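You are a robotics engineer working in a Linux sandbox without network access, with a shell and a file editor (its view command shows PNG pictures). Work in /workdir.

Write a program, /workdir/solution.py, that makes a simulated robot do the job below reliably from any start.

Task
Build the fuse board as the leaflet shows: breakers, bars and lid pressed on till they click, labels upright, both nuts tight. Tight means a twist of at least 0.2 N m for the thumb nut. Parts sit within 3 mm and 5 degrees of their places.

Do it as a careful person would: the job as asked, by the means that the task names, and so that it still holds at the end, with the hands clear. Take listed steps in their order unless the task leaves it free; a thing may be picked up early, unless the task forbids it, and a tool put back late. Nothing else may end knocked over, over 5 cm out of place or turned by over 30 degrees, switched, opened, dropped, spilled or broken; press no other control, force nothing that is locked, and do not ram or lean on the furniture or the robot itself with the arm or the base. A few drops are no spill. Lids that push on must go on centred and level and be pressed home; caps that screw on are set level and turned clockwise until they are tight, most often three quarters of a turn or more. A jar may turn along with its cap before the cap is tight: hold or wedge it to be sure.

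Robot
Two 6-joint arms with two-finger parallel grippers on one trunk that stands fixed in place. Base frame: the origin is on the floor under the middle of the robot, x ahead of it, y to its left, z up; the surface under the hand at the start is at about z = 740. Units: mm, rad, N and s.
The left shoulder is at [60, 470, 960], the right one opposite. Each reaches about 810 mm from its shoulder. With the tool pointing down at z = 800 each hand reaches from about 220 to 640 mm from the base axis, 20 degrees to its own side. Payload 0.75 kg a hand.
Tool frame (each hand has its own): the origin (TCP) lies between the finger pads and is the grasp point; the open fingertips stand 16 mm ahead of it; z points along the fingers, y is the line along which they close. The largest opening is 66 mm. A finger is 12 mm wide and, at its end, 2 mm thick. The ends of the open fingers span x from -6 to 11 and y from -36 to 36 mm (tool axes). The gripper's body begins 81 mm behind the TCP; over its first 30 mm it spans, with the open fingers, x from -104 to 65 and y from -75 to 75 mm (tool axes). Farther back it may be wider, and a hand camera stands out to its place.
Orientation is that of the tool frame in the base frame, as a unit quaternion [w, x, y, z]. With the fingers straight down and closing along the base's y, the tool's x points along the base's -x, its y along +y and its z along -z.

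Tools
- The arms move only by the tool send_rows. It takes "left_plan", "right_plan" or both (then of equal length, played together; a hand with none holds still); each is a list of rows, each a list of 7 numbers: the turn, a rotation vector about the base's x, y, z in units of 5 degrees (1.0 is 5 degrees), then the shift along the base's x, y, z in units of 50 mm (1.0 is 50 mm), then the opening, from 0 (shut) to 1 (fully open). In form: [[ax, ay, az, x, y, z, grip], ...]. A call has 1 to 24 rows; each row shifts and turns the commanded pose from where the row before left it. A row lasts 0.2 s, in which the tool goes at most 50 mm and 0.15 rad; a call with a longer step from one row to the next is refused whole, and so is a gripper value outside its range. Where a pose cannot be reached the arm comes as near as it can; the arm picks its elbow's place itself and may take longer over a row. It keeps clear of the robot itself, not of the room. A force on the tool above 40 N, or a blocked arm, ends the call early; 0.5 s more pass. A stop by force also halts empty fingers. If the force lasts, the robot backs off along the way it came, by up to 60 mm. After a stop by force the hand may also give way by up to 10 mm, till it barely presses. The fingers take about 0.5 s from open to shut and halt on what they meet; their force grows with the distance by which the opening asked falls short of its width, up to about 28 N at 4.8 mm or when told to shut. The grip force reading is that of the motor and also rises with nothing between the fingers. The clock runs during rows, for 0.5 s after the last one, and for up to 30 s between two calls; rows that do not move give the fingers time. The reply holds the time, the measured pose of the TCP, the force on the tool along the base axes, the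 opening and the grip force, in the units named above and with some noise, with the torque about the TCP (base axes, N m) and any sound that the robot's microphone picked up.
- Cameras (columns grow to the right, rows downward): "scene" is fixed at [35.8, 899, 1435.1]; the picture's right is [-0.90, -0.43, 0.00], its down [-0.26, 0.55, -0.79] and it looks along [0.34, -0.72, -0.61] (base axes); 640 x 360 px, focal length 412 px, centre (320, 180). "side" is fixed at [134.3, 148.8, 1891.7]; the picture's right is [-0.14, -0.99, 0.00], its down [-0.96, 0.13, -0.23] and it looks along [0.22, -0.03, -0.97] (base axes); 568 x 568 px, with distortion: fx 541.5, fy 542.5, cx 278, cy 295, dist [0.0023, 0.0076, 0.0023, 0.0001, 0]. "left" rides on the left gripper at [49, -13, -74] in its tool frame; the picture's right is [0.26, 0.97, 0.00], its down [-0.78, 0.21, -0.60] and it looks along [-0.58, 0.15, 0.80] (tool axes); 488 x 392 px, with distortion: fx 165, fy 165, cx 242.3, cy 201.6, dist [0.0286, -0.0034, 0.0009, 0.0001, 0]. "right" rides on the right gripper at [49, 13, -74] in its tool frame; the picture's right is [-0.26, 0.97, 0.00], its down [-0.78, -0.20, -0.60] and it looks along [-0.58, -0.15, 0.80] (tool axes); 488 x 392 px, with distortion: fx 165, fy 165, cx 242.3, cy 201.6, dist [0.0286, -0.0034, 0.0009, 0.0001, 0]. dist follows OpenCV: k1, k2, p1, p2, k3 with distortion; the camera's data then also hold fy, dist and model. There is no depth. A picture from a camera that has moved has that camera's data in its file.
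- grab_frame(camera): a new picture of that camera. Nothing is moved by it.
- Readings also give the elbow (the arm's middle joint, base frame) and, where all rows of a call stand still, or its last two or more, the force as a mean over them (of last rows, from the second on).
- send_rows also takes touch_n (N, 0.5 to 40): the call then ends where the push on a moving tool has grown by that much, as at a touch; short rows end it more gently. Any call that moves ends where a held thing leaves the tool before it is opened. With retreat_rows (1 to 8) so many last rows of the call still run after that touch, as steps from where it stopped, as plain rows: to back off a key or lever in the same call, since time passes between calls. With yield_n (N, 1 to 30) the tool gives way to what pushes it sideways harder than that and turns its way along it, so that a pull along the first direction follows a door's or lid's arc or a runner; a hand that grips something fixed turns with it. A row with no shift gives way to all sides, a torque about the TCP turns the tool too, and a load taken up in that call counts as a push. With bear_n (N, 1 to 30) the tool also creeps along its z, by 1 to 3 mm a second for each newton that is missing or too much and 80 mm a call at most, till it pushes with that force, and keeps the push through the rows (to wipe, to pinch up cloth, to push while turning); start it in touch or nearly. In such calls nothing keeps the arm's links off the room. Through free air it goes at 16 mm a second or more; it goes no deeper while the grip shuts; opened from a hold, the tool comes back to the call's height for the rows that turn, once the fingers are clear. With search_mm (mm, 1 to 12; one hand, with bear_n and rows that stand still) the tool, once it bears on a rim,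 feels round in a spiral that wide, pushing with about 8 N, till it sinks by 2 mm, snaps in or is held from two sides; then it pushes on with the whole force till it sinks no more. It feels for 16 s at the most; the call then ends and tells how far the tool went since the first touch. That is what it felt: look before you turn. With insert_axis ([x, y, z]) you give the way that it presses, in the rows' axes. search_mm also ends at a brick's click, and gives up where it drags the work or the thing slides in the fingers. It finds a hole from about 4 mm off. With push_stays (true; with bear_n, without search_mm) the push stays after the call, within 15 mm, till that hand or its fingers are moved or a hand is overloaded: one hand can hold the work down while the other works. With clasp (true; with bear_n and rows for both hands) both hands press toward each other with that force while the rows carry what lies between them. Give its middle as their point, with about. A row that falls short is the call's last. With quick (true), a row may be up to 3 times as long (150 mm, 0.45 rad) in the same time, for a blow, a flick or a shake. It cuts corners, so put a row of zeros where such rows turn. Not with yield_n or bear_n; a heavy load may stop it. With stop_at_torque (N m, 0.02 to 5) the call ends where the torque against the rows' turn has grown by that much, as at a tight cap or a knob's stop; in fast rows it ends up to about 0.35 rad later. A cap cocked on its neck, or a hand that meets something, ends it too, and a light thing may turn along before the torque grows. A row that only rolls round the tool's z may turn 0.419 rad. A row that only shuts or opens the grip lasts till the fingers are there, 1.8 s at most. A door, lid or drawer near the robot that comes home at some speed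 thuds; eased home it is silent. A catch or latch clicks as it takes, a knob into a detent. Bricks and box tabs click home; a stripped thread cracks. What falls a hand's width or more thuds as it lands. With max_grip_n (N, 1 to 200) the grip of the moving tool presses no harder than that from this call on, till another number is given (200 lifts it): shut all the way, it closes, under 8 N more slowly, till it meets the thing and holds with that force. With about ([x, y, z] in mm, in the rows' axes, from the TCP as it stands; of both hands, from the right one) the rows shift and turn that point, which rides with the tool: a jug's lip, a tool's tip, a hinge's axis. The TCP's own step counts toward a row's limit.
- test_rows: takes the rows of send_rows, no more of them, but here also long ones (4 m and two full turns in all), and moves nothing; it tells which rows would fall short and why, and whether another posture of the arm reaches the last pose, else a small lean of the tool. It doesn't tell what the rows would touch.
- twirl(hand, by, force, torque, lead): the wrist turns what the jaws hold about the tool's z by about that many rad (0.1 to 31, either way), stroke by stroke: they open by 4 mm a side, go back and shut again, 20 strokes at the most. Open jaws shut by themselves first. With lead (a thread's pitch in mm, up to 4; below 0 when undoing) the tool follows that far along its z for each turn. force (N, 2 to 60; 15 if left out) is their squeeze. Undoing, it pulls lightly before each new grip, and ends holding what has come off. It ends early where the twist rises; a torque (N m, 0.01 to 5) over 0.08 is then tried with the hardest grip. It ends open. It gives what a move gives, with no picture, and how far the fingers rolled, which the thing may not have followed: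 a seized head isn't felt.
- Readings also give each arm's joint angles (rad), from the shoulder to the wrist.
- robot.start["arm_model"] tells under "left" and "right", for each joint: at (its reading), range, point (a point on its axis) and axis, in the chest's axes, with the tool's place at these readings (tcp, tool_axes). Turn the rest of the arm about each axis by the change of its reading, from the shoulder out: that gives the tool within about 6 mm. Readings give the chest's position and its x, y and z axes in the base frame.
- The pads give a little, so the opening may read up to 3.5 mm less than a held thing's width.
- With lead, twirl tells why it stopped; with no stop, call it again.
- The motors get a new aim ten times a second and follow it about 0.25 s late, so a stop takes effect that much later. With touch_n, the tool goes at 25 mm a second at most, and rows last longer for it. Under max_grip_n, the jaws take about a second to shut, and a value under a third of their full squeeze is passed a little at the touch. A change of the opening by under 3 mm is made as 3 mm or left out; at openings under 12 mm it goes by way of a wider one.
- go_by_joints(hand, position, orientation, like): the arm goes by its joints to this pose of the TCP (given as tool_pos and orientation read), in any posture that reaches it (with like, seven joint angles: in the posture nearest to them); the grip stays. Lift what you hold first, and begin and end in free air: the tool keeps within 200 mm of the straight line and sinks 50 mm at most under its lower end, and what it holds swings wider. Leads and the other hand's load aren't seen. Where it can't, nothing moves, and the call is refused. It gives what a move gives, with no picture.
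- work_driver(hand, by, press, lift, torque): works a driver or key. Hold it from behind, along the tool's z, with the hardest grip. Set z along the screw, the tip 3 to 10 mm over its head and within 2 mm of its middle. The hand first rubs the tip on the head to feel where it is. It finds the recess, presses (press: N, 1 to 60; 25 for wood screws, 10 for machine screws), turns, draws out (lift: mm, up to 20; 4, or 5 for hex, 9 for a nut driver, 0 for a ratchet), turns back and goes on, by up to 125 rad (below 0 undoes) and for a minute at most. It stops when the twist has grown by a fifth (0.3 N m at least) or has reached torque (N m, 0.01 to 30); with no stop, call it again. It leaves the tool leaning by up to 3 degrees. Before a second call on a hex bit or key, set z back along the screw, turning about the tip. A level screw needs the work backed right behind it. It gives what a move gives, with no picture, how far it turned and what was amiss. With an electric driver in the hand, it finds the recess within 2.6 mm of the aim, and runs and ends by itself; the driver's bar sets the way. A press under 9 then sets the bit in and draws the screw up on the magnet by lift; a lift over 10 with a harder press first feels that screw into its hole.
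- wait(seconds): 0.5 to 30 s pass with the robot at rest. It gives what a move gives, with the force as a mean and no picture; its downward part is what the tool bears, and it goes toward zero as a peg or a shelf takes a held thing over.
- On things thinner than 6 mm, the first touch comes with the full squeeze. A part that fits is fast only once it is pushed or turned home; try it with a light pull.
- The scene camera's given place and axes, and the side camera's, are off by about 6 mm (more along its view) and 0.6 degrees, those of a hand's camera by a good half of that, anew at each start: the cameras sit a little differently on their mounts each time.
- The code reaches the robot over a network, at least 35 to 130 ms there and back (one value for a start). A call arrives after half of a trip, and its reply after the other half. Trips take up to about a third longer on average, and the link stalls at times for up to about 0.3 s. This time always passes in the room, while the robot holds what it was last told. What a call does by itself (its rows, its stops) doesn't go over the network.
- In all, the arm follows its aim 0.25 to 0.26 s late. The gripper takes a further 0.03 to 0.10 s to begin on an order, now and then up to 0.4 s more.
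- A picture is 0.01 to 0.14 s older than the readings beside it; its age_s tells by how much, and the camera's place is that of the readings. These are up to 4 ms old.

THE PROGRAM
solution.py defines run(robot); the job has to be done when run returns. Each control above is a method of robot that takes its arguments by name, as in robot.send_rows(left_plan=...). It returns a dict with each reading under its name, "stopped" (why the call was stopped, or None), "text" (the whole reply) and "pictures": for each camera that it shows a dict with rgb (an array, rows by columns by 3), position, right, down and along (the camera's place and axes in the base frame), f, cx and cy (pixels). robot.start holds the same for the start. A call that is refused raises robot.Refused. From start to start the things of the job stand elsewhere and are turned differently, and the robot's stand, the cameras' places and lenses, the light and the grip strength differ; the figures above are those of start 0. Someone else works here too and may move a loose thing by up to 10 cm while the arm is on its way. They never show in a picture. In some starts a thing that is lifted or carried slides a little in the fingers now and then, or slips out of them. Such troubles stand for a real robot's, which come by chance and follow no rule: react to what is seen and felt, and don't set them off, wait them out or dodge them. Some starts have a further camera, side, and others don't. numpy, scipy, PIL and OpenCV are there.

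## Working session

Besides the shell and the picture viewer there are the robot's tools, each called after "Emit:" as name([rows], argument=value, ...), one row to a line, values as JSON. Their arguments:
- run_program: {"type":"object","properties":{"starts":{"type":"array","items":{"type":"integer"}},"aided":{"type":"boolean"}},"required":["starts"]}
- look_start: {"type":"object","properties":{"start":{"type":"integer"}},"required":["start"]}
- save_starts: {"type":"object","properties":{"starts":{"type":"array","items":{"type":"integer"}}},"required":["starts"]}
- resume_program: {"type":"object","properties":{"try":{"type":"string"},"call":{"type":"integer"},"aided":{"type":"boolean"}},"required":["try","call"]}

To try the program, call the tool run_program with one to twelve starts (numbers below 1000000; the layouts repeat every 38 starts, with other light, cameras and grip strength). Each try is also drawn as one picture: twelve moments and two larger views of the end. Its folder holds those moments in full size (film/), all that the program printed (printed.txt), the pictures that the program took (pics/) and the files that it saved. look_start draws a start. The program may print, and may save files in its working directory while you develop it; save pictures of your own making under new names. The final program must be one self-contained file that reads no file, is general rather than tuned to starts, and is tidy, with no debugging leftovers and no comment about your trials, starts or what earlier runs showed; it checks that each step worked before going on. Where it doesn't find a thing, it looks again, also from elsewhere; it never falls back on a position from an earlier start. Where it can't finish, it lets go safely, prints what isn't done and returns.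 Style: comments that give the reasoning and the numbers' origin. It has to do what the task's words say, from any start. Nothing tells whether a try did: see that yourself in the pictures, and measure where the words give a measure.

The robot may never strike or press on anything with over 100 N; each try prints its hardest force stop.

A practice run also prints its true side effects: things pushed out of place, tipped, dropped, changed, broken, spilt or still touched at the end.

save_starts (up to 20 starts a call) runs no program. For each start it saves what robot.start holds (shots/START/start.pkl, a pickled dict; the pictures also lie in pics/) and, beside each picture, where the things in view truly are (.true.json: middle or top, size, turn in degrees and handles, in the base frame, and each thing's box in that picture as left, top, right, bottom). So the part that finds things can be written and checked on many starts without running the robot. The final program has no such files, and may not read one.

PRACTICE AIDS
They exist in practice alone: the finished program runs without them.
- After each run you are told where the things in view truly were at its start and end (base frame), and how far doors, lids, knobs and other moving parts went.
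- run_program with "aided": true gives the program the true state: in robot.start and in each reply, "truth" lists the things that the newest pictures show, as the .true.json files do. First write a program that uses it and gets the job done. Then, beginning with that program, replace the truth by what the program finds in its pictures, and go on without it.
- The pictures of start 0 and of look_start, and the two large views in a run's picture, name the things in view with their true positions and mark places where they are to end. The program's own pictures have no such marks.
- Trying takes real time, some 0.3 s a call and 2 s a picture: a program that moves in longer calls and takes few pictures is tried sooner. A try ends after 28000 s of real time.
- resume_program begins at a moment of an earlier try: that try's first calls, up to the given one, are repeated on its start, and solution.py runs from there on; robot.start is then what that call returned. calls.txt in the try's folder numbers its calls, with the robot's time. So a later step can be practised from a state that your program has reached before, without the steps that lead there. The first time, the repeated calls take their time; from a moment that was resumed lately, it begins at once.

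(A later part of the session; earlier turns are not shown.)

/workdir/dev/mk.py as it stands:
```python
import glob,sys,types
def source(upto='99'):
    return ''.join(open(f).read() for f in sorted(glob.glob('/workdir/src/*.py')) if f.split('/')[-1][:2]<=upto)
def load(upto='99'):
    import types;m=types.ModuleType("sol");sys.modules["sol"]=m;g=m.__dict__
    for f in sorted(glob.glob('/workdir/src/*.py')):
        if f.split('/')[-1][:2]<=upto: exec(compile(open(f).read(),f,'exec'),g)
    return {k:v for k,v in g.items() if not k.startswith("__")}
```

```bash
cd /workdir; cat src/25_parts.py src/35_belief.py dev/h.py
```

```text
# ---------------------------------------------------------------- the things of the job
# All places are given in the housing's frame: its origin is in the middle of the housing's underside, on the
# mat; x points away from the robot, y to its left. A part's own frame is that of its seat, with the origin in
# the middle of its underside. The sizes (mm) were measured by fitting these shapes to hand camera pictures.

FLOOR, WALL_TOP, SILL, BOSS_TOP, STUD_TOP = 4, 28, 8, 20, 73
STUDS, NOTCHES, SOCKETS = (122, -122), (70, 0, -70), (48, -48)
NOTCH_X, SOCKET_X, TROUGH_X, TROUGH_FLOOR = -85.3, 63.7, -50.4, 29
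MAT = (-232, 106.6), (-404, 463), (-8, 0)
TABLE = (-271, 420), (-566, 640), (-38, -8)
NOSE_TOP, COVER_TOP, FIN_X, NUT_HEIGHT = 67.3, 34.4, 54.8, 16


def both(span):
    return span, (-span[1], -span[0])


def fence(xs, ys, zs, thick, colour):
    """Four walls whose outsides span xs and ys."""
    return [box((xs[0], xs[0] + thick), ys, zs, colour), box((xs[1] - thick, xs[1]), ys, zs, colour),
            box(xs, (ys[0], ys[0] + thick), zs, colour), box(xs, (ys[1] - thick, ys[1]), zs, colour)]


def housing_pieces():
    front, ends = (-87, -83.7), [140] + [y + side for y in NOTCHES for side in (11.6, -11.6)] + [-140]
    trough = (TROUGH_X - 8.6, TROUGH_X + 8.6), (-85.7, 85.7)
    pieces = [box(174, 280, (0, FLOOR), 'white'), box((83.7, 87), 280, (0, WALL_TOP), 'white'),
              box(front, 280, (0, SILL), 'white'), box(35.6, 180.8, (FLOOR, 11.4), 'steel'),
              box(*trough, (FLOOR, TROUGH_FLOOR), 'white'), *fence(*trough, (TROUGH_FLOOR, 37.3), 2.5, 'white')]
    pieces += [box(front, ends[k:k + 2], (0, WALL_TOP), 'white') for k in (0, 2, 4, 6)]
    pieces += [box(174, ys, (0, WALL_TOP), 'white') for ys in both((136.7, 140))]
    pieces += [box(39.2, ys, (FLOOR, 21.2), 'black') for ys in both((90.4, 97.6))]
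    for y in STUDS:
        pieces += [rod(0, y, 18, (FLOOR, BOSS_TOP), 'white'), rod(0, y, 6, (BOSS_TOP, STUD_TOP), 'white')]
    for y, colour in zip(SOCKETS, ('blue', 'green')):
        pieces += fence((SOCKET_X - 10, SOCKET_X + 10), (y - 31, y + 31), (FLOOR, 12.8), 2, colour)
    return pieces


def module_pieces(slots, colour):
    """A module for the rail, whose slots are 18 mm apart. Its label is on the far side, its lever on the near."""
    width = 18 * slots - 1.5
    pieces = [box(80.7, width, (7.4, 47.3), 'white'), box(44.2, width, (47.3, NOSE_TOP), colour)]
    pieces += [box(xs, width, (0, 7.4), 'white') for xs in both((18.3, 40.35))]
    if colour != 'grey':
        pieces += [box((-13.4, -6.4), width - 4, (NOSE_TOP, 75.7), 'black'),
                   box((7.9, 18.3), width - 0.3, (NOSE_TOP, NOSE_TOP + 0.1), 'white', solid=False)]
    return pieces


def bar_pieces(colour):
    return [box(13.4, 55.5, (0, 26.4), colour), box(7.8, 52, (26.4, 33.4), 'brass')]


def cover_pieces():
    plate = (COVER_TOP - 2.5, COVER_TOP)
    pieces = [box(174, ys, plate, 'white') for ys in both((90.3, 139.8))]
    pieces += [box(xs, 279.6, plate, 'white') for xs in both((23.3, 87))]
    pieces += fence((-87, 87), (-139.8, 139.8), (0, COVER_TOP), 3, 'white')
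    pieces += fence((-25.8, 25.8), (-92.8, 92.8), (COVER_TOP, 39.5), 2.5, 'white')
    pieces += [box(xs, 61.7, (COVER_TOP, 47.6), 'white') for xs in both((FIN_X - 4.2, FIN_X + 4.2))]
    return pieces + [rod(0, y, 7.4, (COVER_TOP - 1, COVER_TOP + 0.1), 'hole', solid=False) for y in STUDS]


def comb_pieces():
    copper = (22.6, 23.8)
    return ([box(9.8, 163, (0, 22.6), 'white'), box(8, 161, copper, 'copper')]
            + [box((4, 21.1), (y - 3.6, y + 3.6), copper, 'copper') for y in range(-63, 64, 18)])


def leaflet_pieces():
    """Room, in steps, for an A3 card that leans back by 30 degrees; the origin is in the middle of its foot."""
    return [box((10 * k, 200), 480, (0, 17 * (k + 1)), 'white') for k in range(15)]


def finger_pieces(side):
    """A finger in the tool's frame, with y counted from its pad."""
    def slab(*levels):
        return np.array([(x, side * y, z) for xs, ys, z in levels for x in xs for y in ys], float), 'black', True
    waist = (-20.7, 17.8), (5, 23.1), -35
    return ([slab(((-2.35, 7.55), (0, 1.4), 15.75), waist)],
            [slab(waist, ((-28.5, 18), (6.5, 24), -57)), box(41, (7 * side, 24.5 * side), (-85, -56), 'black'),
             rod(17, -48, 22, (3.5 * side, 25.5 * side), 'black', axis=1)])


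MODULES = {'main': (2, 'red'), 'trip': (2, 'yellow'), 'orange': (1, 'orange'), 'blue': (1, 'blue'),
           'green': (1, 'green'), 'blank': (1, 'grey')}
SHAPES = {
    'housing': Shape(housing_pieces(), 3.5), 'leaflet': Shape(leaflet_pieces(), 100),
    'mat': Shape([box(*MAT, 'mat')], 8), 'table': Shape([box(*TABLE, 'wood')], 10),
    **{kind: Shape(module_pieces(*sort), 2) for kind, sort in MODULES.items()},
    'neutral': Shape(bar_pieces('blue'), 2), 'earth': Shape(bar_pieces('green'), 2),
    'grommet': Shape([box(xs, 28.5, (0, 22.4), 'black') for xs in both((2.4, 6.3))]
                     + [box(4.8, 22, (3, 22.4), 'black')], 1.5),
    'sleeve': Shape([rod(0, 0, 15.8, (0, 39.8), 'black'), rod(0, 0, 9.3, (-0.1, 39.9), 'hole', solid=False)], 1.5),
    'nut': Shape([rod(0, 0, 25.3, (0, NUT_HEIGHT), 'mirror'),
                  rod(0, 0, 25.1, (-0.1, NUT_HEIGHT + 0.1), 'brass', solid=False),
                  rod(0, 0, 5.6, (-0.2, NUT_HEIGHT + 0.2), 'hole', solid=False)], 1.5),
    'comb': Shape(comb_pieces(), 2.5), 'cover': Shape(cover_pieces(), 4),
    'lid': Shape([box(57.3, 191.2, (0, 24), 'smoke')], 4),
    'trunk': Shape([box((-300, 204), 1240, (0, 833), 'black')], 200),
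    'clutter': Shape([box(1000, 1500, (0, 90), 'black')], 200),
    'palm': Shape([box(46, 150, (-111, -81), 'black')], 20),
    **{('blade', side): Shape(finger_pieces(side)[0], 2) for side in (1, -1)},
    **{('knuckle', side): Shape(finger_pieces(side)[1], 20) for side in (1, -1)},
}


def slot(first, slots=1):
    """The seat of a module on the rail, whose slots are counted from the left."""
    return pose(p=(0, 81 - 18 * (first - 1) - 9 * (slots - 1), FLOOR))


# The leaflet's steps in their order: each part with its seat.
SEATS = [*[('grommet', pose(p=(NOTCH_X, y, SILL - 3))) for y in NOTCHES],
         *[(kind, pose(p=(SOCKET_X, y, FLOOR))) for kind, y in zip(('neutral', 'earth'), SOCKETS)],
         ('main', slot(1, 2)), ('trip', slot(3, 2)), ('orange', slot(5)), ('blue', slot(6)), ('blue', slot(7)),
         ('green', slot(8)), ('green', slot(9)), ('blank', slot(10)), ('comb', pose(p=(TROUGH_X, 0, TROUGH_FLOOR))),
         *[('sleeve', pose(p=(0, y, BOSS_TOP))) for y in STUDS], ('cover', pose(p=(0, 0, WALL_TOP))),
         *[('nut', pose(p=(0, y, WALL_TOP + COVER_TOP))) for y in STUDS], ('lid', pose(p=(0, 0, WALL_TOP + COVER_TOP)))]
# ---------------------------------------------------------------- what is known, and how well

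class Belief:
    """A Kalman filter over the corrections of frames. The frames hold the means; this holds their covariance."""

    def __init__(self):
        self.slots, self.P, self.moved = {}, np.zeros((0, 0)), np.zeros(0)

    def admit(self, frame, spread):
        """Takes a frame in, or forgets all that was known of it, and leaves it uncertain by spread."""
        if frame not in self.slots:
            self.slots[frame] = slice(len(self.P), len(self.P) + len(spread))
            self.P, self.moved = np.pad(self.P, (0, len(spread))), np.pad(self.moved, (0, len(spread)))
        slot = self.slots[frame]
        self.P[slot], self.P[:, slot] = 0, 0
        self.loosen(frame, spread)

    def loosen(self, frame, spread):
        slot = self.slots[frame]
        self.P[slot, slot] += np.diag(np.square(spread))

    def fade(self, frame, kept, spread):
        """Keeps only a share of what is known of each of a frame's numbers; the rest is drawn anew."""
        slot = self.slots[frame]
        self.P[slot] *= kept[:, None]
        self.P[:, slot] *= kept
        self.loosen(frame, spread * np.sqrt(1 - kept ** 2))

    def memory(self):
        return self.P.copy(), {frame: frame.mean for frame in self.slots}

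    def recall(self, memory):
        self.P, self.moved[:] = memory[0].copy(), 0
        for frame, mean in memory[1].items():
            frame.mean = mean

    def twists(self, frame):
        """How each unknown moves a frame, through its own pose or those of its parents."""
        J = np.zeros((6, len(self.P)))
        while frame is not None:
            if frame in self.slots:
                J[:, self.slots[frame]] = frame.twists()
            frame = frame.parent
        return J

    def doubt(self, frame, other, point):
        """The standard deviation in mm of a point on one frame, seen from another."""
        J = self.twists(frame) - self.twists(other)
        J = J[:3] + np.cross(J[3:].T, point).T
        return np.sqrt(np.trace(J @ self.P @ J.T))

    def apply(self, step):
        for frame, slot in self.slots.items():
            if frame.local is not None:
                frame.correct(step[slot])
        self.moved += step

    def lead(self, frame, other, T):
        """Starts the next fit with frame at pose T relative to other, by the likeliest corrections."""
        for _ in range(3):
            J, p = self.twists(frame) - self.twists(other), frame.T[:3, 3]
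            J[:3] += np.cross(J[3:].T, p).T
            slack = np.diag(spreads(0.3, 0.1) ** 2)
            self.apply(self.P @ J.T @ np.linalg.solve(J @ self.P @ J.T + slack, gap(frame.T, other.T @ T)))

    def seek(self, view, things, sought, step, tries=1500):
        """A coarse search for things that move as one, over all the poses that their doubt allows."""
        edges, frame = Edges(view, things, sought), sought[0]
        if edges.sure.sum() < 25:
            return 0
        J, back = self.twists(frame) - self.twists(view.camera), inv(view.T)
        J[:3] += np.cross(J[3:].T, view.T[:3, 3]).T
        J = np.kron(np.eye(2), back[:3, :3]) @ J
        root = np.linalg.cholesky(J @ self.P @ J.T + 1e-10 * np.eye(6))
        leaders, width = np.zeros((1, 6)), np.median(self.widths(edges, 60))
        for k in range(6):
            parents = leaders[np.arange(tries // 3 if k else tries) % len(leaders)]
            draws = np.vstack([leaders, parents + step * dice.normal(size=parents.shape)])
            moves = pose(rot(draws @ root[3:].T), draws @ root[:3].T)
            marks = edges.contrast(moves, np.clip(width * step / 5, 1.2, 7)) - 0.003 * dot(draws, draws)
            leaders, step = draws[np.argsort(-marks)[:24 >> k // 2]], step * (0.55 if k else 0.35)
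        self.lead(frame, view.camera, moves[marks.argmax()] @ back @ frame.T)
        return marks.max()

    def fit(self, views, things, sought, widest=10.0, rounds=3):
        """Corrects all frames till the edges of the sought things lie on those in the views. Returns the edges."""
        eye, H = np.eye(len(self.P)), np.zeros_like(self.P)
        for k in range(rounds):
            if k in (0, rounds - 1):
                edges = [Edges(view, things, sought) for view in views]
            # The search is as wide as a point's place is in doubt, and narrows to 1.7 px in the last round.
            widths = [1.7 * (self.widths(e, widest) / 1.7) ** (1 - k / (rounds - 1)) for e in edges]
            for e, width in zip(edges, widths):
                e.match(width)
            for _ in range(3):
                H, b = np.zeros_like(self.P), np.zeros(len(self.P))
                for e, width in zip(edges, widths):
                    self.gather(e, width, H, b)
                self.apply(np.linalg.solve(eye + self.P @ H, self.P @ (b + H @ self.moved)) - self.moved)
        self.P = np.linalg.solve(eye + self.P @ H, self.P)
        self.P = (self.P + self.P.T) / 2
        self.moved[:] = 0
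        return edges

    def widths(self, edges, widest):
        edges.target = edges.aim()[1]
        J, camera = edges.errors()[1], self.twists(edges.view.camera)
        variance = np.zeros(len(J))
        for index in np.unique(edges.who):
            D, mine = self.twists(edges.cast[index]) - camera, edges.who == index
            variance[mine] = dot(J[mine] @ (D @ self.P @ D.T), J[mine])
        return np.clip(2 * np.sqrt(variance + 0.6), 1.7, widest)

    def gather(self, edges, width, H, b):
        """Adds one picture's share to the normal equations, thing by thing."""
        (error, J), camera = edges.errors(), self.twists(edges.view.camera)
        # Neighbouring points err alike, so each counts as if good to 0.7 px; far matches count ever less.
        weight = edges.weight / 0.7 ** 2 / (1 + (error / (0.5 * width)) ** 2) ** 2
        for index in np.unique(edges.who):
            thing, mine = edges.cast[index], edges.who == index
            D = self.twists(thing) - camera
            info, push = J[mine].T @ (J[mine] * weight[mine, None]), -J[mine].T @ (weight * error)[mine]
            # Light and the shapes' faults bias a thing's edges as a whole, by about 0.15 mm.
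            bias = np.diag([0.15] * 3 + [0.15 / thing.shape.radius] * 3)
            bias[:3, 3:] = np.cross(thing.middle, bias[3:, 3:]).T
            damp = np.linalg.inv(np.eye(6) + info @ bias @ bias.T)
            H += D.T @ (damp @ info) @ D
            b += D.T @ (damp @ push)


"dev harness: logs, overlays, watchdog, saved states"
import sys,os,time,pickle,signal,traceback,builtins,json;sys.path[:0]=['/workdir/dev','/workdir']
import mk,vw,ov;globals().update(mk.load());sol=sys.modules['sol']
np.set_printoptions(precision=1,suppress=True,linewidth=220)
OUT=None;T0=time.time();R=None;J=None
def log(*a):
    global OUT
    OUT=OUT or open('out.txt','w');builtins.print('%4d'%R.n,*a,file=OUT,flush=True)
def say(*a): log('!!',*a);builtins.print(R.n,*a)
sol.print=say
class Logged:
    def __init__(s,robot,n=0): s.r=robot;s.start=robot.start;s.Refused=robot.Refused;s.log=[];s.n=n;s.pics=0;s.wait_s=0;s.t=0
    def __getattr__(s,name):
        f=getattr(s.r,name)
        def call(**kw):
            t=time.time();r=f(**kw);s.wait_s+=time.time()-t;s.n+=1;s.t=r.get('t',s.t);s.pics+=name=='grab_frame'
            s.log.append((s.n,name,kw,{k:v for k,v in r.items() if k not in('text','pictures')},{}))
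            if name=='grab_frame':
                p=dict(r['pictures'][kw['camera']]);p['rgb']=cv2.imencode('.png',p['rgb'])[1];s.log[-1][4]['pic']=p
            extra=[l[:110] for l in r.get('text','').split('\n') if l and not l.startswith(('t:','left_','right_','chest','left joints allow','right joints allow','stops so far'))]
            if name!='grab_frame' and extra: log('   >>',extra)
            return r
        return call
def wrap(cls,name):
    def deco(f):
        old=getattr(cls,name);setattr(cls,name,lambda *a,**k:f(old,*a,**k))
    return deco
def d6(g): return '%s%s'%(g[:3],g[3:]/DEG)
def lean(T): return int(np.arccos(-T[2,2].clip(-1,1))/DEG+.5)
def off(part,T): return np.r_[part.middle-place(T,part.shape.middle),gap(T,part.T)[3:]]
CTX={'seat':None};SPOT=[]
@wrap(Arm,'send')
def _(old,s,aims,*a,**k):
    q0,a0=s.tool.q.copy(),s.aim.copy()
    try: old(s,aims,*a,**k)
    finally:
        if R.log: R.log[-1][4].update(arm=s.name,q0=q0,a0=a0,aims=aims,q=s.tool.q.copy(),way=s.way.copy(),bias=s.bias.copy(),held=s.hand.held and s.hand.held.kind,step=s.in_step)
@wrap(Arm,'follow')
def _(old,s,path,*a,**k):
    old(s,path,*a,**k);R.log[-1][4].update(wanted=path[-1],by=sys._getframe(2).f_code.co_name)
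def where(s):
    p=s.hand.held
    return ' part '+d6(off(p,CTX['seat'].T)) if p and CTX['seat'] else ''
@wrap(Arm,'line')
def _(old,s,*stops,**k):
    old(s,*stops,**k);log('    line err',-gap(s.tool.T,stops[-1])[:3],where(s))
@wrap(Arm,'press')
def _(old,s,T,force,**k):
    old(s,T,force,**k)
    if force: log('    press',force,'F',s.reply[s.name+'_contact_force'],'z %.1f'%s.tool.T[2,3],where(s))
@wrap(Arm,'twist')
def _(old,s,poses,torque):
    r=old(s,poses,torque);log('    twist',r,'%d deg'%(5*len(poses)-5),'lean',lean(poses[0]),'err',-gap(s.tool.T,poses[-1])[:3],'M',np.array(s.reply[s.name+'_wrist_torque'])*10,s.hand.opening);return r
@wrap(Arm,'look')
def _(old,s):
    p=J.in_hand;T=p.T if p and p.local is not None else None;H=s.tool.T;e=old(s);txt=''
    if T is not None:
        a=e.agreement(p);txt='%s %d/%d moved %s'%(p.kind,a[1],a[0],d6(off(p,T)))
    log('   look',s.name[0],'fixed %.2f'%s.scene.share(e),'hand',gap(H,s.tool.T)[:3],txt,where(s))
    os.makedirs('ov',exist_ok=True);cv2.imwrite('ov/%04d.jpg'%R.n,ov.overlay(e.view,e,2)[...,::-1],[1,88]);return e
@wrap(Job,'pick')
def _(old,s,leg):
    log(' pick',leg.part.kind,leg.hand,'cost %.0f'%leg.cost,'at',leg.part.middle,'tilt',180-lean(leg.start),'w %.0f'%leg.width,'pad',place(leg.grasp,PADS),'lean',lean(leg.start@leg.grasp),'>',lean(leg.goal@leg.grasp),'to',leg.goal[:3,3],leg.last)
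    r=old(s,leg);log('    holds',r[0].hand.opening,r[0].reply[r[0].name+'_grasp_force']);return r
@wrap(Job,'insert')
def _(old,s,arm,seat,room):
    CTX['seat']=seat
    try: r=old(s,arm,seat,room);log('  inserted',r);return r
    finally: CTX['seat']=None
for name in('put','thumb','screw','recover','make_room','seek'):
    def f(old,s,*a,name=name,**k): log(' ',name);return old(s,*a,**k)
    wrap(Job,name)(f)
@wrap(Job,'lies_in')
def _(old,s,arm,part,seat,c):
    r=old(s,arm,part,seat,c);log('  lies_in',r,d6(off(part,seat.T)));return r
@wrap(Search,'take')
def _(old,s,part,T,least):
    f=Belief.fit;keep=[]
    def fit(b,*a,**k): keep.append(f(b,*a,**k));return keep[-1]
    Belief.fit=fit
    try: r=old(s,part,T,least)
    finally: Belief.fit=f
    if len(s.evidence)<5:
        L,part.local=part.local,part.local if r else T;a=sum(e.agreement(part) for e in keep[-1]);j=s.judge(part)
        log('    take',part.kind,r,part.middle,'%d/%d'%(a[1],a[0]),'gain %d/%d'%(j[0],j[1]),d6(off(part,T)));part.local=L
    return r
@wrap(Job,'survey')
def _(old,s):
    old(s);log('base',s.scene.base.T[:3,3],' | '.join('%s %s t%d'%(p.kind,p.middle.round().astype(int).tolist(),180-lean(p.T)) if p.local is not None else p.kind+' LOST' for p in s.scene.parts))
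    pickle.dump([(p.kind,p.local) for p in s.scene.parts]+[('base',s.scene.base.local)],open('found.pkl','wb'))
    lost=[p.kind for p in s.scene.parts if p.local is None]
    if lost: say('lost after survey',lost)
def state(s):
    keep=s.robot,s.sky;s.robot=s.sky=None
    for a in s.arms.values(): a.robot=None
    try: os.makedirs('st',exist_ok=True);pickle.dump(s,open('st/%d.pkl'%R.n,'wb'))
    finally:
        s.robot,s.sky=keep
        for a in s.arms.values(): a.robot=s.robot
STOP=[None];TRY=[0];MOST=[99]
class Skip(Exception): pass
@wrap(Job,'advance')
def _(old,s,*a):
    TRY[0]+=1
    if TRY[0]>MOST[0]: raise Skip()
    return old(s,*a)
@wrap(Job,'mount')
def _(old,s,kind,seat):
    if any(p.seat is not None and np.allclose(p.seat.local[:3,3],seat.local[:3,3]) and p.kind==kind for p in s.scene.parts): return True
    if kind==STOP[0]: return False
    state(s);log('==',kind,'t %.0f wall %.0f wait %.0f pics %d'%(R.t,time.time()-T0,R.wait_s,R.pics));TRY[0]=0
    try: return old(s,kind,seat)
    except Skip: say('SKIPPED',kind);s.recover();return True
def alarm(*a): raise KeyboardInterrupt('watchdog')
def main(robot,limit=3300,resume=None,body=None):
    global R,J
    R=Logged(robot);signal.signal(signal.SIGALRM,alarm);signal.alarm(limit)
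    try:
        if resume:
            R.n=int(os.path.basename(resume)[:-4]);J=pickle.load(open(resume,'rb'));J.robot=R;J.survey=lambda:None
            for a in J.arms.values(): a.robot=R
            J.sky=Room(J.scene.hazards+[Thing('clutter',np.eye(4))]);Job.survey=lambda s:None;del J.survey
        else: J=Job(R)
        (body or Job.build)(J)
    except BaseException: say(traceback.format_exc()[-900:])
    finally:
        signal.alarm(0);pickle.dump(R.log,open('log.pkl','wb'));say('end t %.0f wall %.0f wait %.0f pics %d'%(R.t,time.time()-T0,R.wait_s,R.pics))
```

```bash
cd /workdir; cat dev/lg.sh; ls runs/011_start5; dev/lg.sh 011_start5 0 2000 190 | cut -c1-200 | sed -n '1,400p' | awk 'NR>0' | tail -n 175
```

```text
#!/bin/bash
# lg.sh run from to
grep -v "stops so far: [0-9]*, the hardest at [0-9]* N'\]$" /workdir/runs/$1/out.txt | awk -v a=$2 -v b=$3 '$1>=a && $1<=b' | sed 's/  */ /g; s/\[ /[/g; s/ \]/]/g; s/(the readings are.*//' | cut -c1-${4:-170}
calls.txt
film
film.png
found.pkl
log.pkl
out.txt
ov
pics
printed.txt
solution.py
st
 261 holds 44.5 32.5
 263 look l fixed 0.76 hand [-1.1 -0.2 0.1] trip 226/280 moved [-1.1 -1.1 -0.7][0.5 0.3 -0.2] part [0.3 -4.9 70.][1.5 1.6 -0.3]
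 264 line err [1. 0.7 0.7] part [3. -2.2 41.9][0.2 0. -0.1]
 265 look l fixed 0.73 hand [-1.2 0.4 -0.2] trip 219/270 moved [-1.1 0.4 -0.4][0.1 0. 0.1] part [1.9 -1.8 41.5][0.3 0.1 0.]
 266 line err [0.9 0.3 -2.2] part [2.9 -2.7 35.1][0. -0.1 -0.1]
 267 line err [-2.1 -0.6 0.4] part [-0.1 -3.5 24.7][0. 0. -0.3]
 268 line err [0.9 -0.8 5.4] part [0.8 -1. 4.5][-0.4 0.3 0.1]
 269 press 12 F [2.7, -0.5, 10.9] z 67.8 part [1.3 -1.1 2.8][-0.2 -0.1 0.3]
 270 press 20 F [3.6, -2.8, 15.7] z 65.0 part [1.3 -1.3 -0.1][0.3 -0.3 0.3]
 273 line err [-1.6 0.3 -3.3] 
 273 inserted True
 274 look l fixed 0.77 hand [-1.7 0.6 0.5] trip 192/220 moved [-1.1 0.8 0.9][0. -0.4 0.2] 
 274 lies_in True [0.2 -0.5 0.8][0.3 -0.7 0.5]
 274 == orange t 479 wall 737 wait 682 pics 54
 274 pick orange right cost 19 at [47.5 -264.6 38.1] tilt 1 w 44 pad [0. 0. 58.5] lean 15 > 15 to [-150.8 -106.7 0.] False
 277 look r fixed 0.66 hand [-1.3 -0.6 0.6] orange 225/245 moved [0.1 0.2 -0.2][-0.3 -0.5 0.] 
 277 take orange True [47.5 -264.4 37.9] 225/245 gain 2411/963 [0. -0. -0.][0. -0. -0.]
 278 line err [0.9 2.6 -0.2] 
 279 line err [-0.5 0.3 -2.] 
 280 line err [-0.3 0.4 -2.6] 
 281 holds 44.2 33.2
 281 put
 283 look r fixed 0.71 hand [-1. 1.1 -0.9] orange 209/240 moved [-1. 1.4 -0.9][0.2 -0. -0.6] 
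 284 line err [2. 1.5 2.2] 
 287 line err [-0.8 -1.3 -8.3] 
 287 pick orange left cost 10 at [-149. -104.3 37.9] tilt 0 w 44 pad [0. -3. 58.5] lean 15 > 15 to [-0.5 9.8 5.9] True
 290 look l fixed 0.78 hand [-0.3 0.9 0.9] orange 228/248 moved [-0.7 0.3 0.8][-0.1 -0.4 0.] 
 290 take orange True [-149.7 -104. 38.6] 228/248 gain 2342/1004 [-0. 0. 0.][0. -0. -0.]
 291 line err [1.7 -0.8 0.8] 
 292 line err [0.6 0.3 3.4] 
 293 line err [-0. 0.6 -0.6] 
 294 holds 44.2 32.8
 296 look l fixed 0.74 hand [-0.7 0.4 -0.4] orange 147/203 moved [-0.6 -1.2 -0.7][-1. 0. -0.1] part [-0.2 -4.6 76.4][-0.5 0.6 -0.1]
 297 line err [1.7 -0.8 -1.3] part [3.7 -3.8 40.][0. 0. 0.]
 298 look l fixed 0.72 hand [-0.7 1. 0.4] orange 137/196 moved [-0.7 1. 0.3][-0.1 0.1 0.] part [3. -2.9 40.4][-0.1 0.1 0.]
 299 line err [0.6 -0.9 0.5] part [2.5 -3.9 37.8][0.1 0.1 -0.2]
 300 line err [0.4 -0.5 0.1] part [2.4 -3.5 24.4][0.1 -0.1 -0.1]
 301 line err [0.3 -0.8 6.1] part [0.4 -1.1 5.1][-0.5 -0.2 0.3]
 302 press 12 F [-7.9, 4.6, 8.0] z 75.6 part [0.2 -1.1 4.][-0.4 -0. 0.2]
 303 press 20 F [13.8, -9.4, 15.5] z 75.6 part [0.2 -1.1 4.][-0.4 -0. 0.2]
 304 press 27 F [7.9, -5.4, 17.9] z 73.7 part [0.1 -0.4 2.1][-0.3 0. 0.2]
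 305 press 34 F [14.9, -10.2, 25.7] z 71.7 part [0.4 0.9 0.1][-0.2 0. 0.3]
 308 line err [-1.2 0.4 -4.9] 
 308 inserted True
 309 look l fixed 0.69 hand [-0.2 0.5 0.5] orange 151/199 moved [-0.5 -0.8 1.6][-0.7 -0.8 0.1] 
 309 lies_in True [-0.2 0.2 1.][-0.9 -0.8 0.4]
 309 == blue t 537 wall 824 wait 765 pics 60
 309 pick blue right cost 19 at [-62.6 -364.2 38.5] tilt 0 w 44 pad [0. 0. 58.5] lean 15 > 15 to [-166. -104.2 0.] False
 312 look r fixed 0.68 hand [-3.5 -0.8 0.7] blue 225/246 moved [0.3 -0. -0.8][0.2 0. 0.] 
 312 take blue True [-62.3 -364.2 37.7] 224/245 gain 2326/985 [-0. -0. -0.][0. 0. -0.]
 313 line err [4.3 0.3 3.6] 
 314 line err [-1.5 0.4 1.5] 
 315 line err [-1.9 0.1 -1.2] 
 316 holds 44.2 32.9
 316 put
 318 look r fixed 0.67 hand [0.4 0.2 -1.3] blue 202/240 moved [0.2 1.3 -1.2][0.2 -0. -0.1] 
 319 line err [1.5 0.1 1.7] 
 322 line err [0.4 -2.1 -7.] 
 322 pick blue left cost 10 at [-164.5 -104. 37.9] tilt 0 w 44 pad [0. -3. 58.5] lean 15 > 15 to [-0.5 -8.2 5.9] True
 325 look l fixed 0.72 hand [-0.8 1.2 -0.2] blue 225/251 moved [-0.5 -1. 0.9][-0.2 -0.4 -0.1] 
 325 take blue True [-165. -105.1 38.8] 225/251 gain 2257/997 [0. -0. 0.][-0. 0. -0.]
 326 line err [1.8 -3.6 4.2] 
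 327 line err [-0.3 0.7 1.] 
 328 holds 44.2 33.1
 330 look l fixed 0.70 hand [-0.6 0.8 0.4] blue 151/198 moved [-0.3 -0.3 -0.7][-0.7 -0.3 0.1] part [1.3 -3.4 76.9][-0.5 0. 0.2]
 331 line err [-0.9 1.3 -4.5] part [1. -1.6 36.8][0.3 0.2 0.]
 332 look l fixed 0.68 hand [-0.5 0.3 1.] blue 144/196 moved [-0.5 0.1 0.9][-0.6 0. -0.] part [0.5 -1.5 37.7][-0.3 0.2 -0.]
 333 line err [-0.4 0.4 -2.2] part [1.6 -2.5 35.1][0.2 0.1 -0.1]
 334 line err [0.5 -1.7 0.8] part [2.6 -4.8 25.1][-0. -0.1 0.1]
 335 line err [1.1 -0.8 6.2] part [1.2 -1. 5.2][-0.3 -0.1 0.3]
 336 press 12 F [5.8, -4.3, 10.7] z 77.6 part [0.7 -1.1 4.1][-0.3 0. 0.1]
 337 press 20 F [17.8, -12.7, 17.4] z 77.1 part [0.9 -0.4 3.6][-0.5 -0. 0.2]
 338 press 27 F [3.1, -3.3, 15.4] z 74.1 part [0.2 0.5 0.6][-0. -0.1 0.1]
 341 line err [0.8 1.9 -4.2] 
 341 inserted True
 342 look l fixed 0.69 hand [-1.2 0. 0.3] blue 170/216 moved [-0.1 0.1 -0.4][-0.9 -0.1 0.2] 
 342 lies_in True [-0.3 0.9 0.1][-0.8 -0.1 0.3]
 342 == blue t 594 wall 915 wait 849 pics 66
 342 pick blue right cost 20 at [47.3 -204.6 38.3] tilt 0 w 44 pad [0. 0. 58.5] lean 23 > 22 to [-161.5 -98.7 0.] False
 345 look r fixed 0.70 hand [-1.5 -1.5 -0.1] blue 194/230 moved [0.5 0.3 0.2][0.5 -0.4 -0.3] 
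 345 take blue True [47.9 -204.3 38.5] 193/230 gain 1822/756 [0. 0. 0.][0. -0. 0.]
 346 line err [-1. -1.2 -8.7] 
 347 line err [-0.8 1.3 5.5] 
 348 line err [-1.7 0.4 0.5] 
 349 holds 44.2 32.9
 349 put
 351 look r fixed 0.71 hand [-1.4 0. -0.9] blue 168/198 moved [-1.6 0.8 -2.2][0.4 0.3 0.3] 
 352 line err [-0.5 0.6 1.5] 
 355 line err [-1.1 -1.3 -5.5] 
 355 pick blue left cost 10 at [-161. -98.4 37.9] tilt 0 w 44 pad [0. -3. 58.5] lean 22 > 22 to [-0.6 -26.2 5.9] True
 358 look l fixed 0.75 hand [-1.3 0.7 0.4] blue 175/227 moved [-1.6 -1.4 1.][-0.6 -0.4 0.3] 
 358 take blue True [-162.6 -100. 38.9] 187/229 gain 1859/811 [-0. -0.2 -0.][-0.3 0. -0.1]
 359 line err [0.7 -0.6 0.9] 
 360 line err [0. -0. 2.3] 
 361 line err [0.2 0.1 0.3] 
 362 holds 44.2 33.0
 364 look l fixed 0.76 hand [-0.6 -0.1 0.6] blue 130/195 moved [0.1 -1. -0.9][-1.8 -1.1 -0.4] part [2.1 -4.5 79.6][-1.7 -0.4 -0.1]
 365 line err [-0.1 -0.4 1.1] part [2. -3.5 42.4][-0.2 -0.2 0.]
 366 look l fixed 0.70 hand [-1. 1. -0.9] blue 134/161 moved [-1.1 1.2 -1.2][0.5 0.3 0.1] part [0.9 -2.2 41.2][0.3 0.1 0.1]
 367 line err [-1.3 -0.1 -1.2] part [0.7 -2.9 36.][0.4 0. -0.2]
 368 line err [0.9 0.8 0.2] part [2.9 -2.3 24.5][-0.1 0. 0.2]
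 369 line err [1.7 -0.6 6.4] part [1.8 -0.8 5.4][-0.5 -0.3 0.2]
 370 press 12 F [-8.3, 5.2, 8.3] z 76.7 part [1.8 -0.4 4.2][-0.5 -0.1 0.2]
 371 press 20 F [12.5, -8.6, 15.8] z 76.6 part [1.9 -0.2 4.2][-0.4 -0.2 0.1]
 372 press 27 F [24.3, -17.7, 21.2] z 72.3 part [0.3 1. -0.1][-0.3 -0.1 -0.]
 375 line err [0.9 1.6 -6.6] 
 375 inserted True
 376 look l fixed 0.70 hand [-0.5 0.6 0.9] blue 143/188 moved [-0.2 -0.3 1.1][-0.9 -0.3 0.2] 
 376 lies_in True [-0.2 1.1 0.3][-1.1 -0.4 0.2]
 376 == green t 650 wall 1000 wait 931 pics 72
 376 pick green right cost 15 at [-62.4 -319.6 38.2] tilt 0 w 44 pad [0. -3. 58.5] lean 52 > 53 to [-0.6 -44.2 5.8] True
 379 look r fixed 0.71 hand [-2.2 0.9 1.6] green 225/249 moved [0.4 0.3 -0.4][0.1 0.2 0.3] 
 379 take green True [-62. -319.3 37.9] 225/249 gain 2071/1162 [-0. -0. 0.][0. -0. 0.]
 380 line err [0.2 0.8 0.7] 
 381 line err [0.8 1.7 2.3] 
 382 line err [1.1 1. 1.8] 
 383 holds 44.2 32.3
 385 look r fixed 0.78 hand [0.6 -0.9 -1.2] green 151/188 moved [0.7 -1.6 -1.4][-0.7 -0.3 0.2] part [5.8 -6.8 81.5][-0.8 -0.6 0.3]
 386 line err [-1.5 -1. -2.] part [0.5 -3.9 39.4][0.2 -0. 0.2]
 387 look r fixed 0.75 hand [-1.6 0.8 0.] green 144/191 moved [-1.2 0.5 0.1][-0.5 -0.8 -0.2] part [-0.7 -3.4 39.4][-0.3 -0.8 -0.1]
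 388 line err [0.7 -1.9 -3.4] part [2.7 -5.1 33.8][-0.4 -0.1 -0.]
 389 line err [1.4 1.7 0.6] part [3.5 -1.1 25.][0.3 -0.4 0.3]
 390 line err [1.9 1.1 5.6] part [2. 1.3 4.7][0.5 -0.5 0.3]
 391 press 12 F [14.8, 10.4, 8.3] z 71.3 part [1.9 0.6 3.4][0.6 -0.2 -0.5]
 392 press 20 F [12.8, 9.8, 14.7] z 71.3 part [2.2 0.4 3.3][0.4 -0.2 -0.4]
 393 press 27 F [-12.4, -6.6, 20.2] z 68.1 part [1.8 -2. 0.][0. -0.7 0.2]
 396 line err [-1.2 -1.1 -9.8] 
 396 inserted True
 397 look r fixed 0.74 hand [-0.9 0.5 1.] green 181/214 moved [-1.3 1. 0.4][0.4 0.1 -0.7] 
 397 lies_in True [-0. -0.8 0.9][0.5 -0.6 -0.4]
 397 == green t 684 wall 1056 wait 985 pics 76
 397 pick green right cost 13 at [-62.6 -274.3 38.3] tilt 0 w 44 pad [0. -3. 58.5] lean 45 > 45 to [-0.7 -62.1 5.8] True
 399 look r fixed 0.74 hand [-2.4 0.1 0.4] green 219/242 moved [0.5 -0. -0.3][-0. 0. -0.] 
 399 take green True [-62.1 -274.3 38.] 220/243 gain 1756/1047 [0. -0. 0.][0. -0. 0.]
 400 line err [-0.1 -1.1 1.5] 
 401 line err [-0.1 2.7 3.1] 
 402 line err [1.3 -0.6 1.2] 
 403 holds 44.2 33.0
 405 look r fixed 0.80 hand [-0.2 -0.4 -0.8] green 155/194 moved [0. -0.8 -0.8][-1. -0.5 0.1] part [4.2 -6.4 83.3][-1.1 -0.3 -0.8]
 406 line err [0.9 0.1 -1.7] part [3.1 -2.9 39.6][-0. -0.2 -0.3]
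 407 look r fixed 0.76 hand [-0.8 -0.3 0.1] green 145/189 moved [-1. -0.6 0.2][-0.8 0.3 -0.1] part [2.1 -3.5 39.8][-0.8 0.1 -0.4]
 408 line err [1.4 -0. -2.1] part [3.4 -3.2 35.1][-0.4 -0.1 -0.]
 409 line err [-0. -1.9 -3.1] part [1.9 -5. 21.2][-0.1 0.2 -0.2]
 410 line err [1. 0.2 7.1] part [1. 0.4 6.2][0.5 0.1 0.]
 411 press 12 F [9.3, 6.3, 11.0] z 72.4 part [1.6 0.3 3.9][0.3 -0.1 -0.2]
 412 press 20 F [-12.6, -6.9, 16.3] z 68.6 part [1.2 -0.5 0.1][-0.2 0.2 -0.1]
 415 line err [1.9 0.4 -5.3] 
 415 inserted True
 416 look r fixed 0.76 hand [-1.4 0.3 -0.5] green 154/180 moved [-0.6 -0.4 0.3][-0.3 -1.1 -0.6] 
 416 lies_in True [0.7 -0.1 1.8][-0.9 -0.9 -0.6]
 416 == blank t 710 wall 1102 wait 1029 pics 80
 416 pick blank right cost 13 at [-164.9 -417.5 6.] tilt 80 w 44 pad [0. -3. 58.5] lean 21 > 60 to [-0.7 -80. 5.8] True
 418 look r fixed 0.60 hand [-3. -1.4 0.] blank 155/181 moved [0.2 -0.4 -0.5][0.3 0.3 -0.6] 
 418 take blank True [-164.7 -418. 5.6] 155/181 gain 6991/2154 [0. -0. -0.][0. 0. -0.]
 419 line err [1.4 0. 2.1] 
 420 line err [2.6 0.8 1.4] 
 421 line err [0.2 -0.4 0.1] 
 422 holds 44.0 32.6
 424 look r fixed 0.82 hand [1.2 -1.1 1.2] blank 81/105 moved [1.9 -1.2 1.6][-0.7 -0.8 1.3] part [2.6 -4.4 87.2][-0.7 -1. 1.9]
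 425 line err [-2.6 1. -0.9] part [-0.8 -1.9 40.5][0.2 0.2 0.7]
 426 look r fixed 0.79 hand [-1. 0.4 -0.4] blank 84/120 moved [-1. 0.4 -0.6][-0.2 -0.1 -0.3] part [-1.8 -1.6 39.9][0. 0.1 0.4]
 427 line err [3.1 0.1 1.2] part [5.1 -2.8 38.6][0.1 0.1 -0.2]
 428 line err [0.6 2.5 3.] part [2.7 -0.3 27.3][0.3 -0.3 0.3]
 429 line err [1.1 2.8 7.3] part [1.3 3.1 6.5][0.7 -0.4 0.1]
 430 press 12 F [-8.3, -3.1, 10.6] z 70.4 part [1.3 3.1 5.5][0.5 -0.2 -0.1]
 431 press 20 F [5.6, 5.7, 14.0] z 66.0 part [2.3 1.7 1.][0. -0.4 -0.4]
 434 line err [-0.9 0.4 -5.5] 
 434 inserted True
 435 look r fixed 0.81 hand [-1.5 -0.2 -1.1] blank 114/136 moved [-1.7 0.3 1.1][-0.6 -0.5 -0.5] 
 435 lies_in True [-0.1 1.7 1.5][-0.7 -0.7 -0.8]
 435 == comb t 739 wall 1151 wait 1077 pics 84
 435 make_room
 435 pick nut left cost 0 at [-243.2 -59.3 2.4] tilt 9 w 25 pad [0. 0. 10.5] lean 6 > 15 to [-211.6 166.5 -0.] False
 438 look l fixed 0.67 hand [-0.2 1.7 0.2] nut 65/110 moved [-3.2 -0.5 7.9][1.5 -0. 1.3] 
 438 take nut True [-246.5 -59.8 10.3] 61/105 gain 663/334 [-0. -0. 0.1][0. 0. 1.6]
```

```bash
cd /workdir; cat dev/mock.py; cat dev/ex0.py; cat /tmp/a3.py
```

```text
"kinematic mock: python mock.py layout [faults]"
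import sys,os;sys.path.insert(0,'/workdir/dev')
from h import *
import h,lib0
class Mock:
    class Refused(Exception): pass
    def __init__(s,n,faults):
        s.S=Scene();F=pickle.load(open(f'/workdir/dev/found{n}.pkl','rb'));s.S.base.local=F[-1][1];s.faults=faults;s.rng=np.random.default_rng(n)
        for p,(k,T) in zip(s.S.parts,F): p.local,p.parent=T,s.S.bench;p.home=False;p.turn=0
        st=lib0.load(n);s.cam=st['pictures'];s.t=0;s.arm={}
        for k,hd in s.S.hands.items():
            a=s.arm[k]=Arm(type('r',(),{'start':st}),s.S,k);a.tool.offset=s.rng.normal(0,.015,6)
        s.start={**s.reply(),'pictures':{k:s.pic(k) for k in s.arm}}
    def reply(s,text='',stopped=None):
        r=dict(t=s.t,text=text,stopped=stopped)
        for k,a in s.arm.items(): r.update({k+'_joint angles':np.insert(a.tool.q,2,0),k+'_opening':a.hand.opening,k+'_contact_force':[0,0,0],k+'_wrist_torque':[0,0,0],k+'_grasp_force':0})
        return r
    def pic(s,k):
        hd=s.arm[k].hand;p=dict(s.cam[k]);C=hd.tool.chain(hd.tool.q)[0]@hd.drawn_mount
        p.update(position=C[:3,3],right=C[:3,0],down=C[:3,1],along=C[:3,2]);v=View(p,hd.mount,np.ones(3),hd.fingers())
        p['rgb']=(cv2.GaussianBlur(v.render(s.S.things,1)[3].astype(np.float32),(0,0),.6)+s.rng.normal(0,1,(392,488,3))).clip(0,255).astype(np.uint8);return p
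    def grab_frame(s,camera): return {**s.reply(),'pictures':{camera:s.pic(camera)}}
    def go_by_joints(s,hand,position,orientation,like):
        a=s.arm[hand];a.aim=np.delete(like,2);s.step(a);return s.reply()
    def seat_of(s,p):
        for k,T in SEATS:
            if k==p.kind and norm((p.middle-place(T,p.shape.middle))[:2])<3: return T
    def step(s,a):
        c=a.aim-a.sag(a.tool.q);before=a.tool.T;a.tool.q=np.clip(a.tool.q,c-FRICTION,c+FRICTION);p=a.hand.held;pen=0
        if p is None and a.hand.opening<3:
            for o in s.S.loose:
                if s.seat_of(o) is not None and norm((o.middle-place(a.tool.T,FINGERTIP))[:2])<12: p=o;pen=place(o.T,(0,0,NOSE_TOP if o.kind in MODULES else 2*o.shape.middle[2]))[2]-place(a.tool.T,FINGERTIP)[2]
        elif p:
            T=s.seat_of(p);low=place(p.T,p.shape.hull)[:,2].min()
            floor=-8 if T is None else T[2,3]+(max(7-p.turn/6.28,0) if p.kind=='nut' else 3*(FITS[p.kind].clicks and not p.home))
            pen=floor-low
            if T is None and low<0 and place(before@p.local,p.shape.hull)[:,2].min()>-1: pen=-low
            if T is not None and p.kind=='nut' and pen>-1: p.turn-=gap(before,a.tool.T)[5]
            if p.turn>7*6.28: p.turn=7*6.28;s.stop='the torque grew'
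        if pen>0:
            T=shifted(a.tool.T,Z*pen)
            if getattr(s,'touch',0) or pen>3:
                T=pose(T[:3,:3],np.r_[place(before,PADS)[:2]-(T[:3,:3]@PADS)[:2],T[2,3]]) if p.kind=='nut' else before
            a.tool.q=a.tool.joints(T)
            if pen>12 and FITS[p.kind].clicks and not p.home and s.seat_of(p) is not None: p.home=True;s.text='heard: snap';a.tool.q=a.tool.joints(shifted(a.tool.T,-Z*3))
        s.touch=pen>0
    def drop(s,a,wild=False):
        p=a.hand.held;T=s.seat_of(p);p.local,p.parent,a.hand.held=p.T,s.S.bench,None
        if wild: p.local=pose(rot(s.rng.normal(size=3)),(-170,s.rng.uniform(-300,300),20));T=None
        if T is None or p.T[2,3]>T[2,3]+12: p.local=Relief(s.S.fixed).settle(p.shape,RESTS[p.kind]+MISHAPS[p.kind]+SET_DOWN.get(p.kind,[])+(ON_BACK+ON_SIDE if p.kind in('grommet','nut','sleeve') else []),p.T[None])[0]
        else: p.local=pose(rot(Z*gap(np.eye(4),p.T)[5]),np.r_[T[:2,3],p.T[2,3] if p.kind=='nut' else T[2,3]])
    def send_rows(s,left_plan=None,right_plan=None,**k):
        a=s.arm['left' if left_plan else 'right'];s.text,s.stop='',None;rows=np.array(left_plan or right_plan)
        assert len(rows)<25 and norm(rows[:,3:6],axis=1).max()<=1 and norm(rows[:,:3],axis=1).max()*5*DEG<=.15 and 0<=rows[:,6].min()<=rows[:,6].max()<=1
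        for r in rows:
            a.aim=a.tool.solve(nudged(a.tool.chain(a.aim)[0],np.r_[r[3:6]*50,r[:3]*5*DEG]));s.step(a);s.t+=.2;want=r[6]*66
            if a.hand.held and want>a.hand.opening: s.drop(a)
            if not a.hand.held and want<a.hand.opening:
                for p in s.S.loose:
                    ys=np.arange(-a.hand.opening/2,a.hand.opening/2,.2);hit=ys[p.shape.outside(place(inv(p.T)@a.tool.T,PADS+np.outer(ys,Y)+X))<1.2]
                    if len(hit) and np.ptp(hit)>want+2.4: a.hand.held,a.hand.opening=p,np.ptp(hit)-2.4;p.local,p.parent=shifted(inv(a.tool.T)@p.T,-Y*(hit[0]+hit[-1])/2),a.tool
            if not a.hand.held: a.hand.opening=want
            if s.faults and a.hand.held and norm(r[3:6])>.5 and s.rng.random()<.012*s.faults: s.drop(a,True);s.stop='the held thing left the tool'
            if s.faults and not a.hand.held and norm(r[3:6])>.5 and s.rng.random()<.006*s.faults and h.J.in_hand and h.J.in_hand.local is not None:
                p=min(s.S.loose,key=lambda p:norm(p.middle-h.J.in_hand.middle));T=shifted(p.T,np.r_[s.rng.normal(0,30,2),0])
                if Room([t for t in s.S.things if t is not p]).headroom(place(T,p.shape.skin)*(1,1,0),0,5)==0: p.local=T;log('MOCK moved',p.kind,p.middle)
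            if s.stop: a.aim=a.tool.q.copy();break
        return s.reply(s.text,s.stop)
if __name__=='__main__':
    n=int(sys.argv[1]);d=f'/tmp/mock{n}';os.system(f'rm -rf {d}');os.makedirs(d);os.chdir(d)
    main(Mock(n,float(sys.argv[2]) if len(sys.argv)>2 else 0),int(sys.argv[3]) if len(sys.argv)>3 else 550)
import pickle,sys,numpy as np,glob
sys.path[:0]=['/workdir/dev']
import mk,vw;globals().update(mk.load())
np.set_printoptions(precision=1,suppress=True,linewidth=200)
S=Scene()
def moves(runs):
    out=[]
    for r in runs:
        L=pickle.load(open(f'{r}/log.pkl','rb'));prev={}
        for i,(n,f,kw,rep,x) in enumerate(L):
            if 'aims' not in x or rep['stopped']: continue
            t=S.hands[x['arm']].tool;nm=x['arm']
            q=t.solve(read_pose(rep,nm));nxt=L[i+1] if i+1<len(L) else None
            out.append(dict(run=r.split('/')[-1],n=n,arm=nm,q=q,qj=x['q'],q0=x['q0'],a0=x['a0'],aims=x['aims'],way=x['way'],bias=x['bias'],held=x['held'],by=x.get('by'),wanted=x.get('wanted'),step=x['step'],
                 F=np.array(rep[nm+'_contact_force']),pic=nxt and nxt[1]=='grab_frame' and nxt[2]['camera']==nm and camera_pose(nxt[4]['pic']),T=read_pose(rep,nm)))
    return out
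class R: start={'left_joint angles':np.zeros(7),'right_joint angles':np.zeros(7),'left_opening':0,'right_opening':0,'text':''}
from ex0 import *
import re
M=moves(sorted(glob.glob('/workdir/runs/011*[15]')))
A={n:Arm(R,S,n) for n in S.hands}
def cart(m,dq):
    t=S.hands[m['arm']].tool;return gap(t.chain(m['q'])[0],t.chain(m['q']+dq)[0])[:3]
def down(m):
    t=S.hands[m['arm']].tool;return t.chain(m['wanted'])[0][2,3]-t.chain(m['q0'])[0][2,3]
F=[]
for k,m in enumerate(M):
    if m['by'] and m['step']:
        m['err']=-cart(m,m['wanted']-m['q']);m['dz']=down(m)
        nx=M[k+1] if k+1<len(M) else None
        m['rows']=len(m['aims'])
        F.append(m)
# contact-free: travel, upward lines, and lines that are followed by a picture or by pick's second line
txt={r:open(f'/workdir/runs/{r}/out.txt').read() for r in {m['run'] for m in M}}
def kind(m):
    if m['by']=='travel': return 'travel'
    if m['by']!='line': return None
    if m['dz']>2: return 'up'
    if m['held'] is None: return 'pickdown'
    if m['pic'] is not False and m['pic'] is not None: return 'insert1'
    if -8<m['dz']: return 'insert2'
for m in F: m['kind']=kind(m)
for k in('travel','up','pickdown','insert1','insert2'):
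    for arm in('left','right'):
        e=np.array([m['err'] for m in F if m['kind']==k and m['arm']==arm])
        print(k,arm,len(e),'median',np.median(e,0),'mad',1.48*np.median(abs(e-np.median(e,0)),0))
G=[m for m in F if m['kind']]
def feats(m):
    t=S.hands[m['arm']].tool;T,axes,points=t.chain(m['q'])
    lever=lambda j,p:np.cross(p-points[j],-Z)@axes[j]/100
    return T,lever,points
from scipy.optimize import least_squares
for j in range(6):
    rows=[];y=[];keys=sorted({(m['run'],m['arm']) for m in G})
    use=[m for m in G if abs(m['way'][j])>.99 and abs(m['q'][j]-m['q0'][j])>.004]
    for m in use:
        T,lever,p=feats(m);w=m['way'][j];last=np.diff(np.vstack([m['a0'],m['aims']])[:,j]);last=last[-3:-1].mean() if len(last)>2 else last[0]
        base=[lever(j,p[2]),lever(j,p[3]),lever(j,T[:3,3])] if j==1 else [lever(j,p[3]),lever(j,T[:3,3])] if j==2 else [lever(j,T[:3,3])] if j in(3,4) else []
        rows.append([w,w*min(abs(last)/.03,1),*base,*[w*abs(b) for b in base[-1:]],*[(m['run'],m['arm'])==k for k in keys]]);y.append(1e3*(m['aims'][-1]-m['q'])[j])
    Xm,y=np.array(rows,float),np.array(y);r=least_squares(lambda c:Xm@c-y,np.zeros(Xm.shape[1]),loss='soft_l1',f_scale=2)
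    res=y-Xm@r.x
    print(j,len(y),r.x,'mad %.1f'%(1.48*np.median(abs(res))),'ac',np.round([np.corrcoef(res[k:].clip(-10,10),res[:-k].clip(-10,10))[0,1] for k in(1,2,4,8,16)],2).tolist())
```

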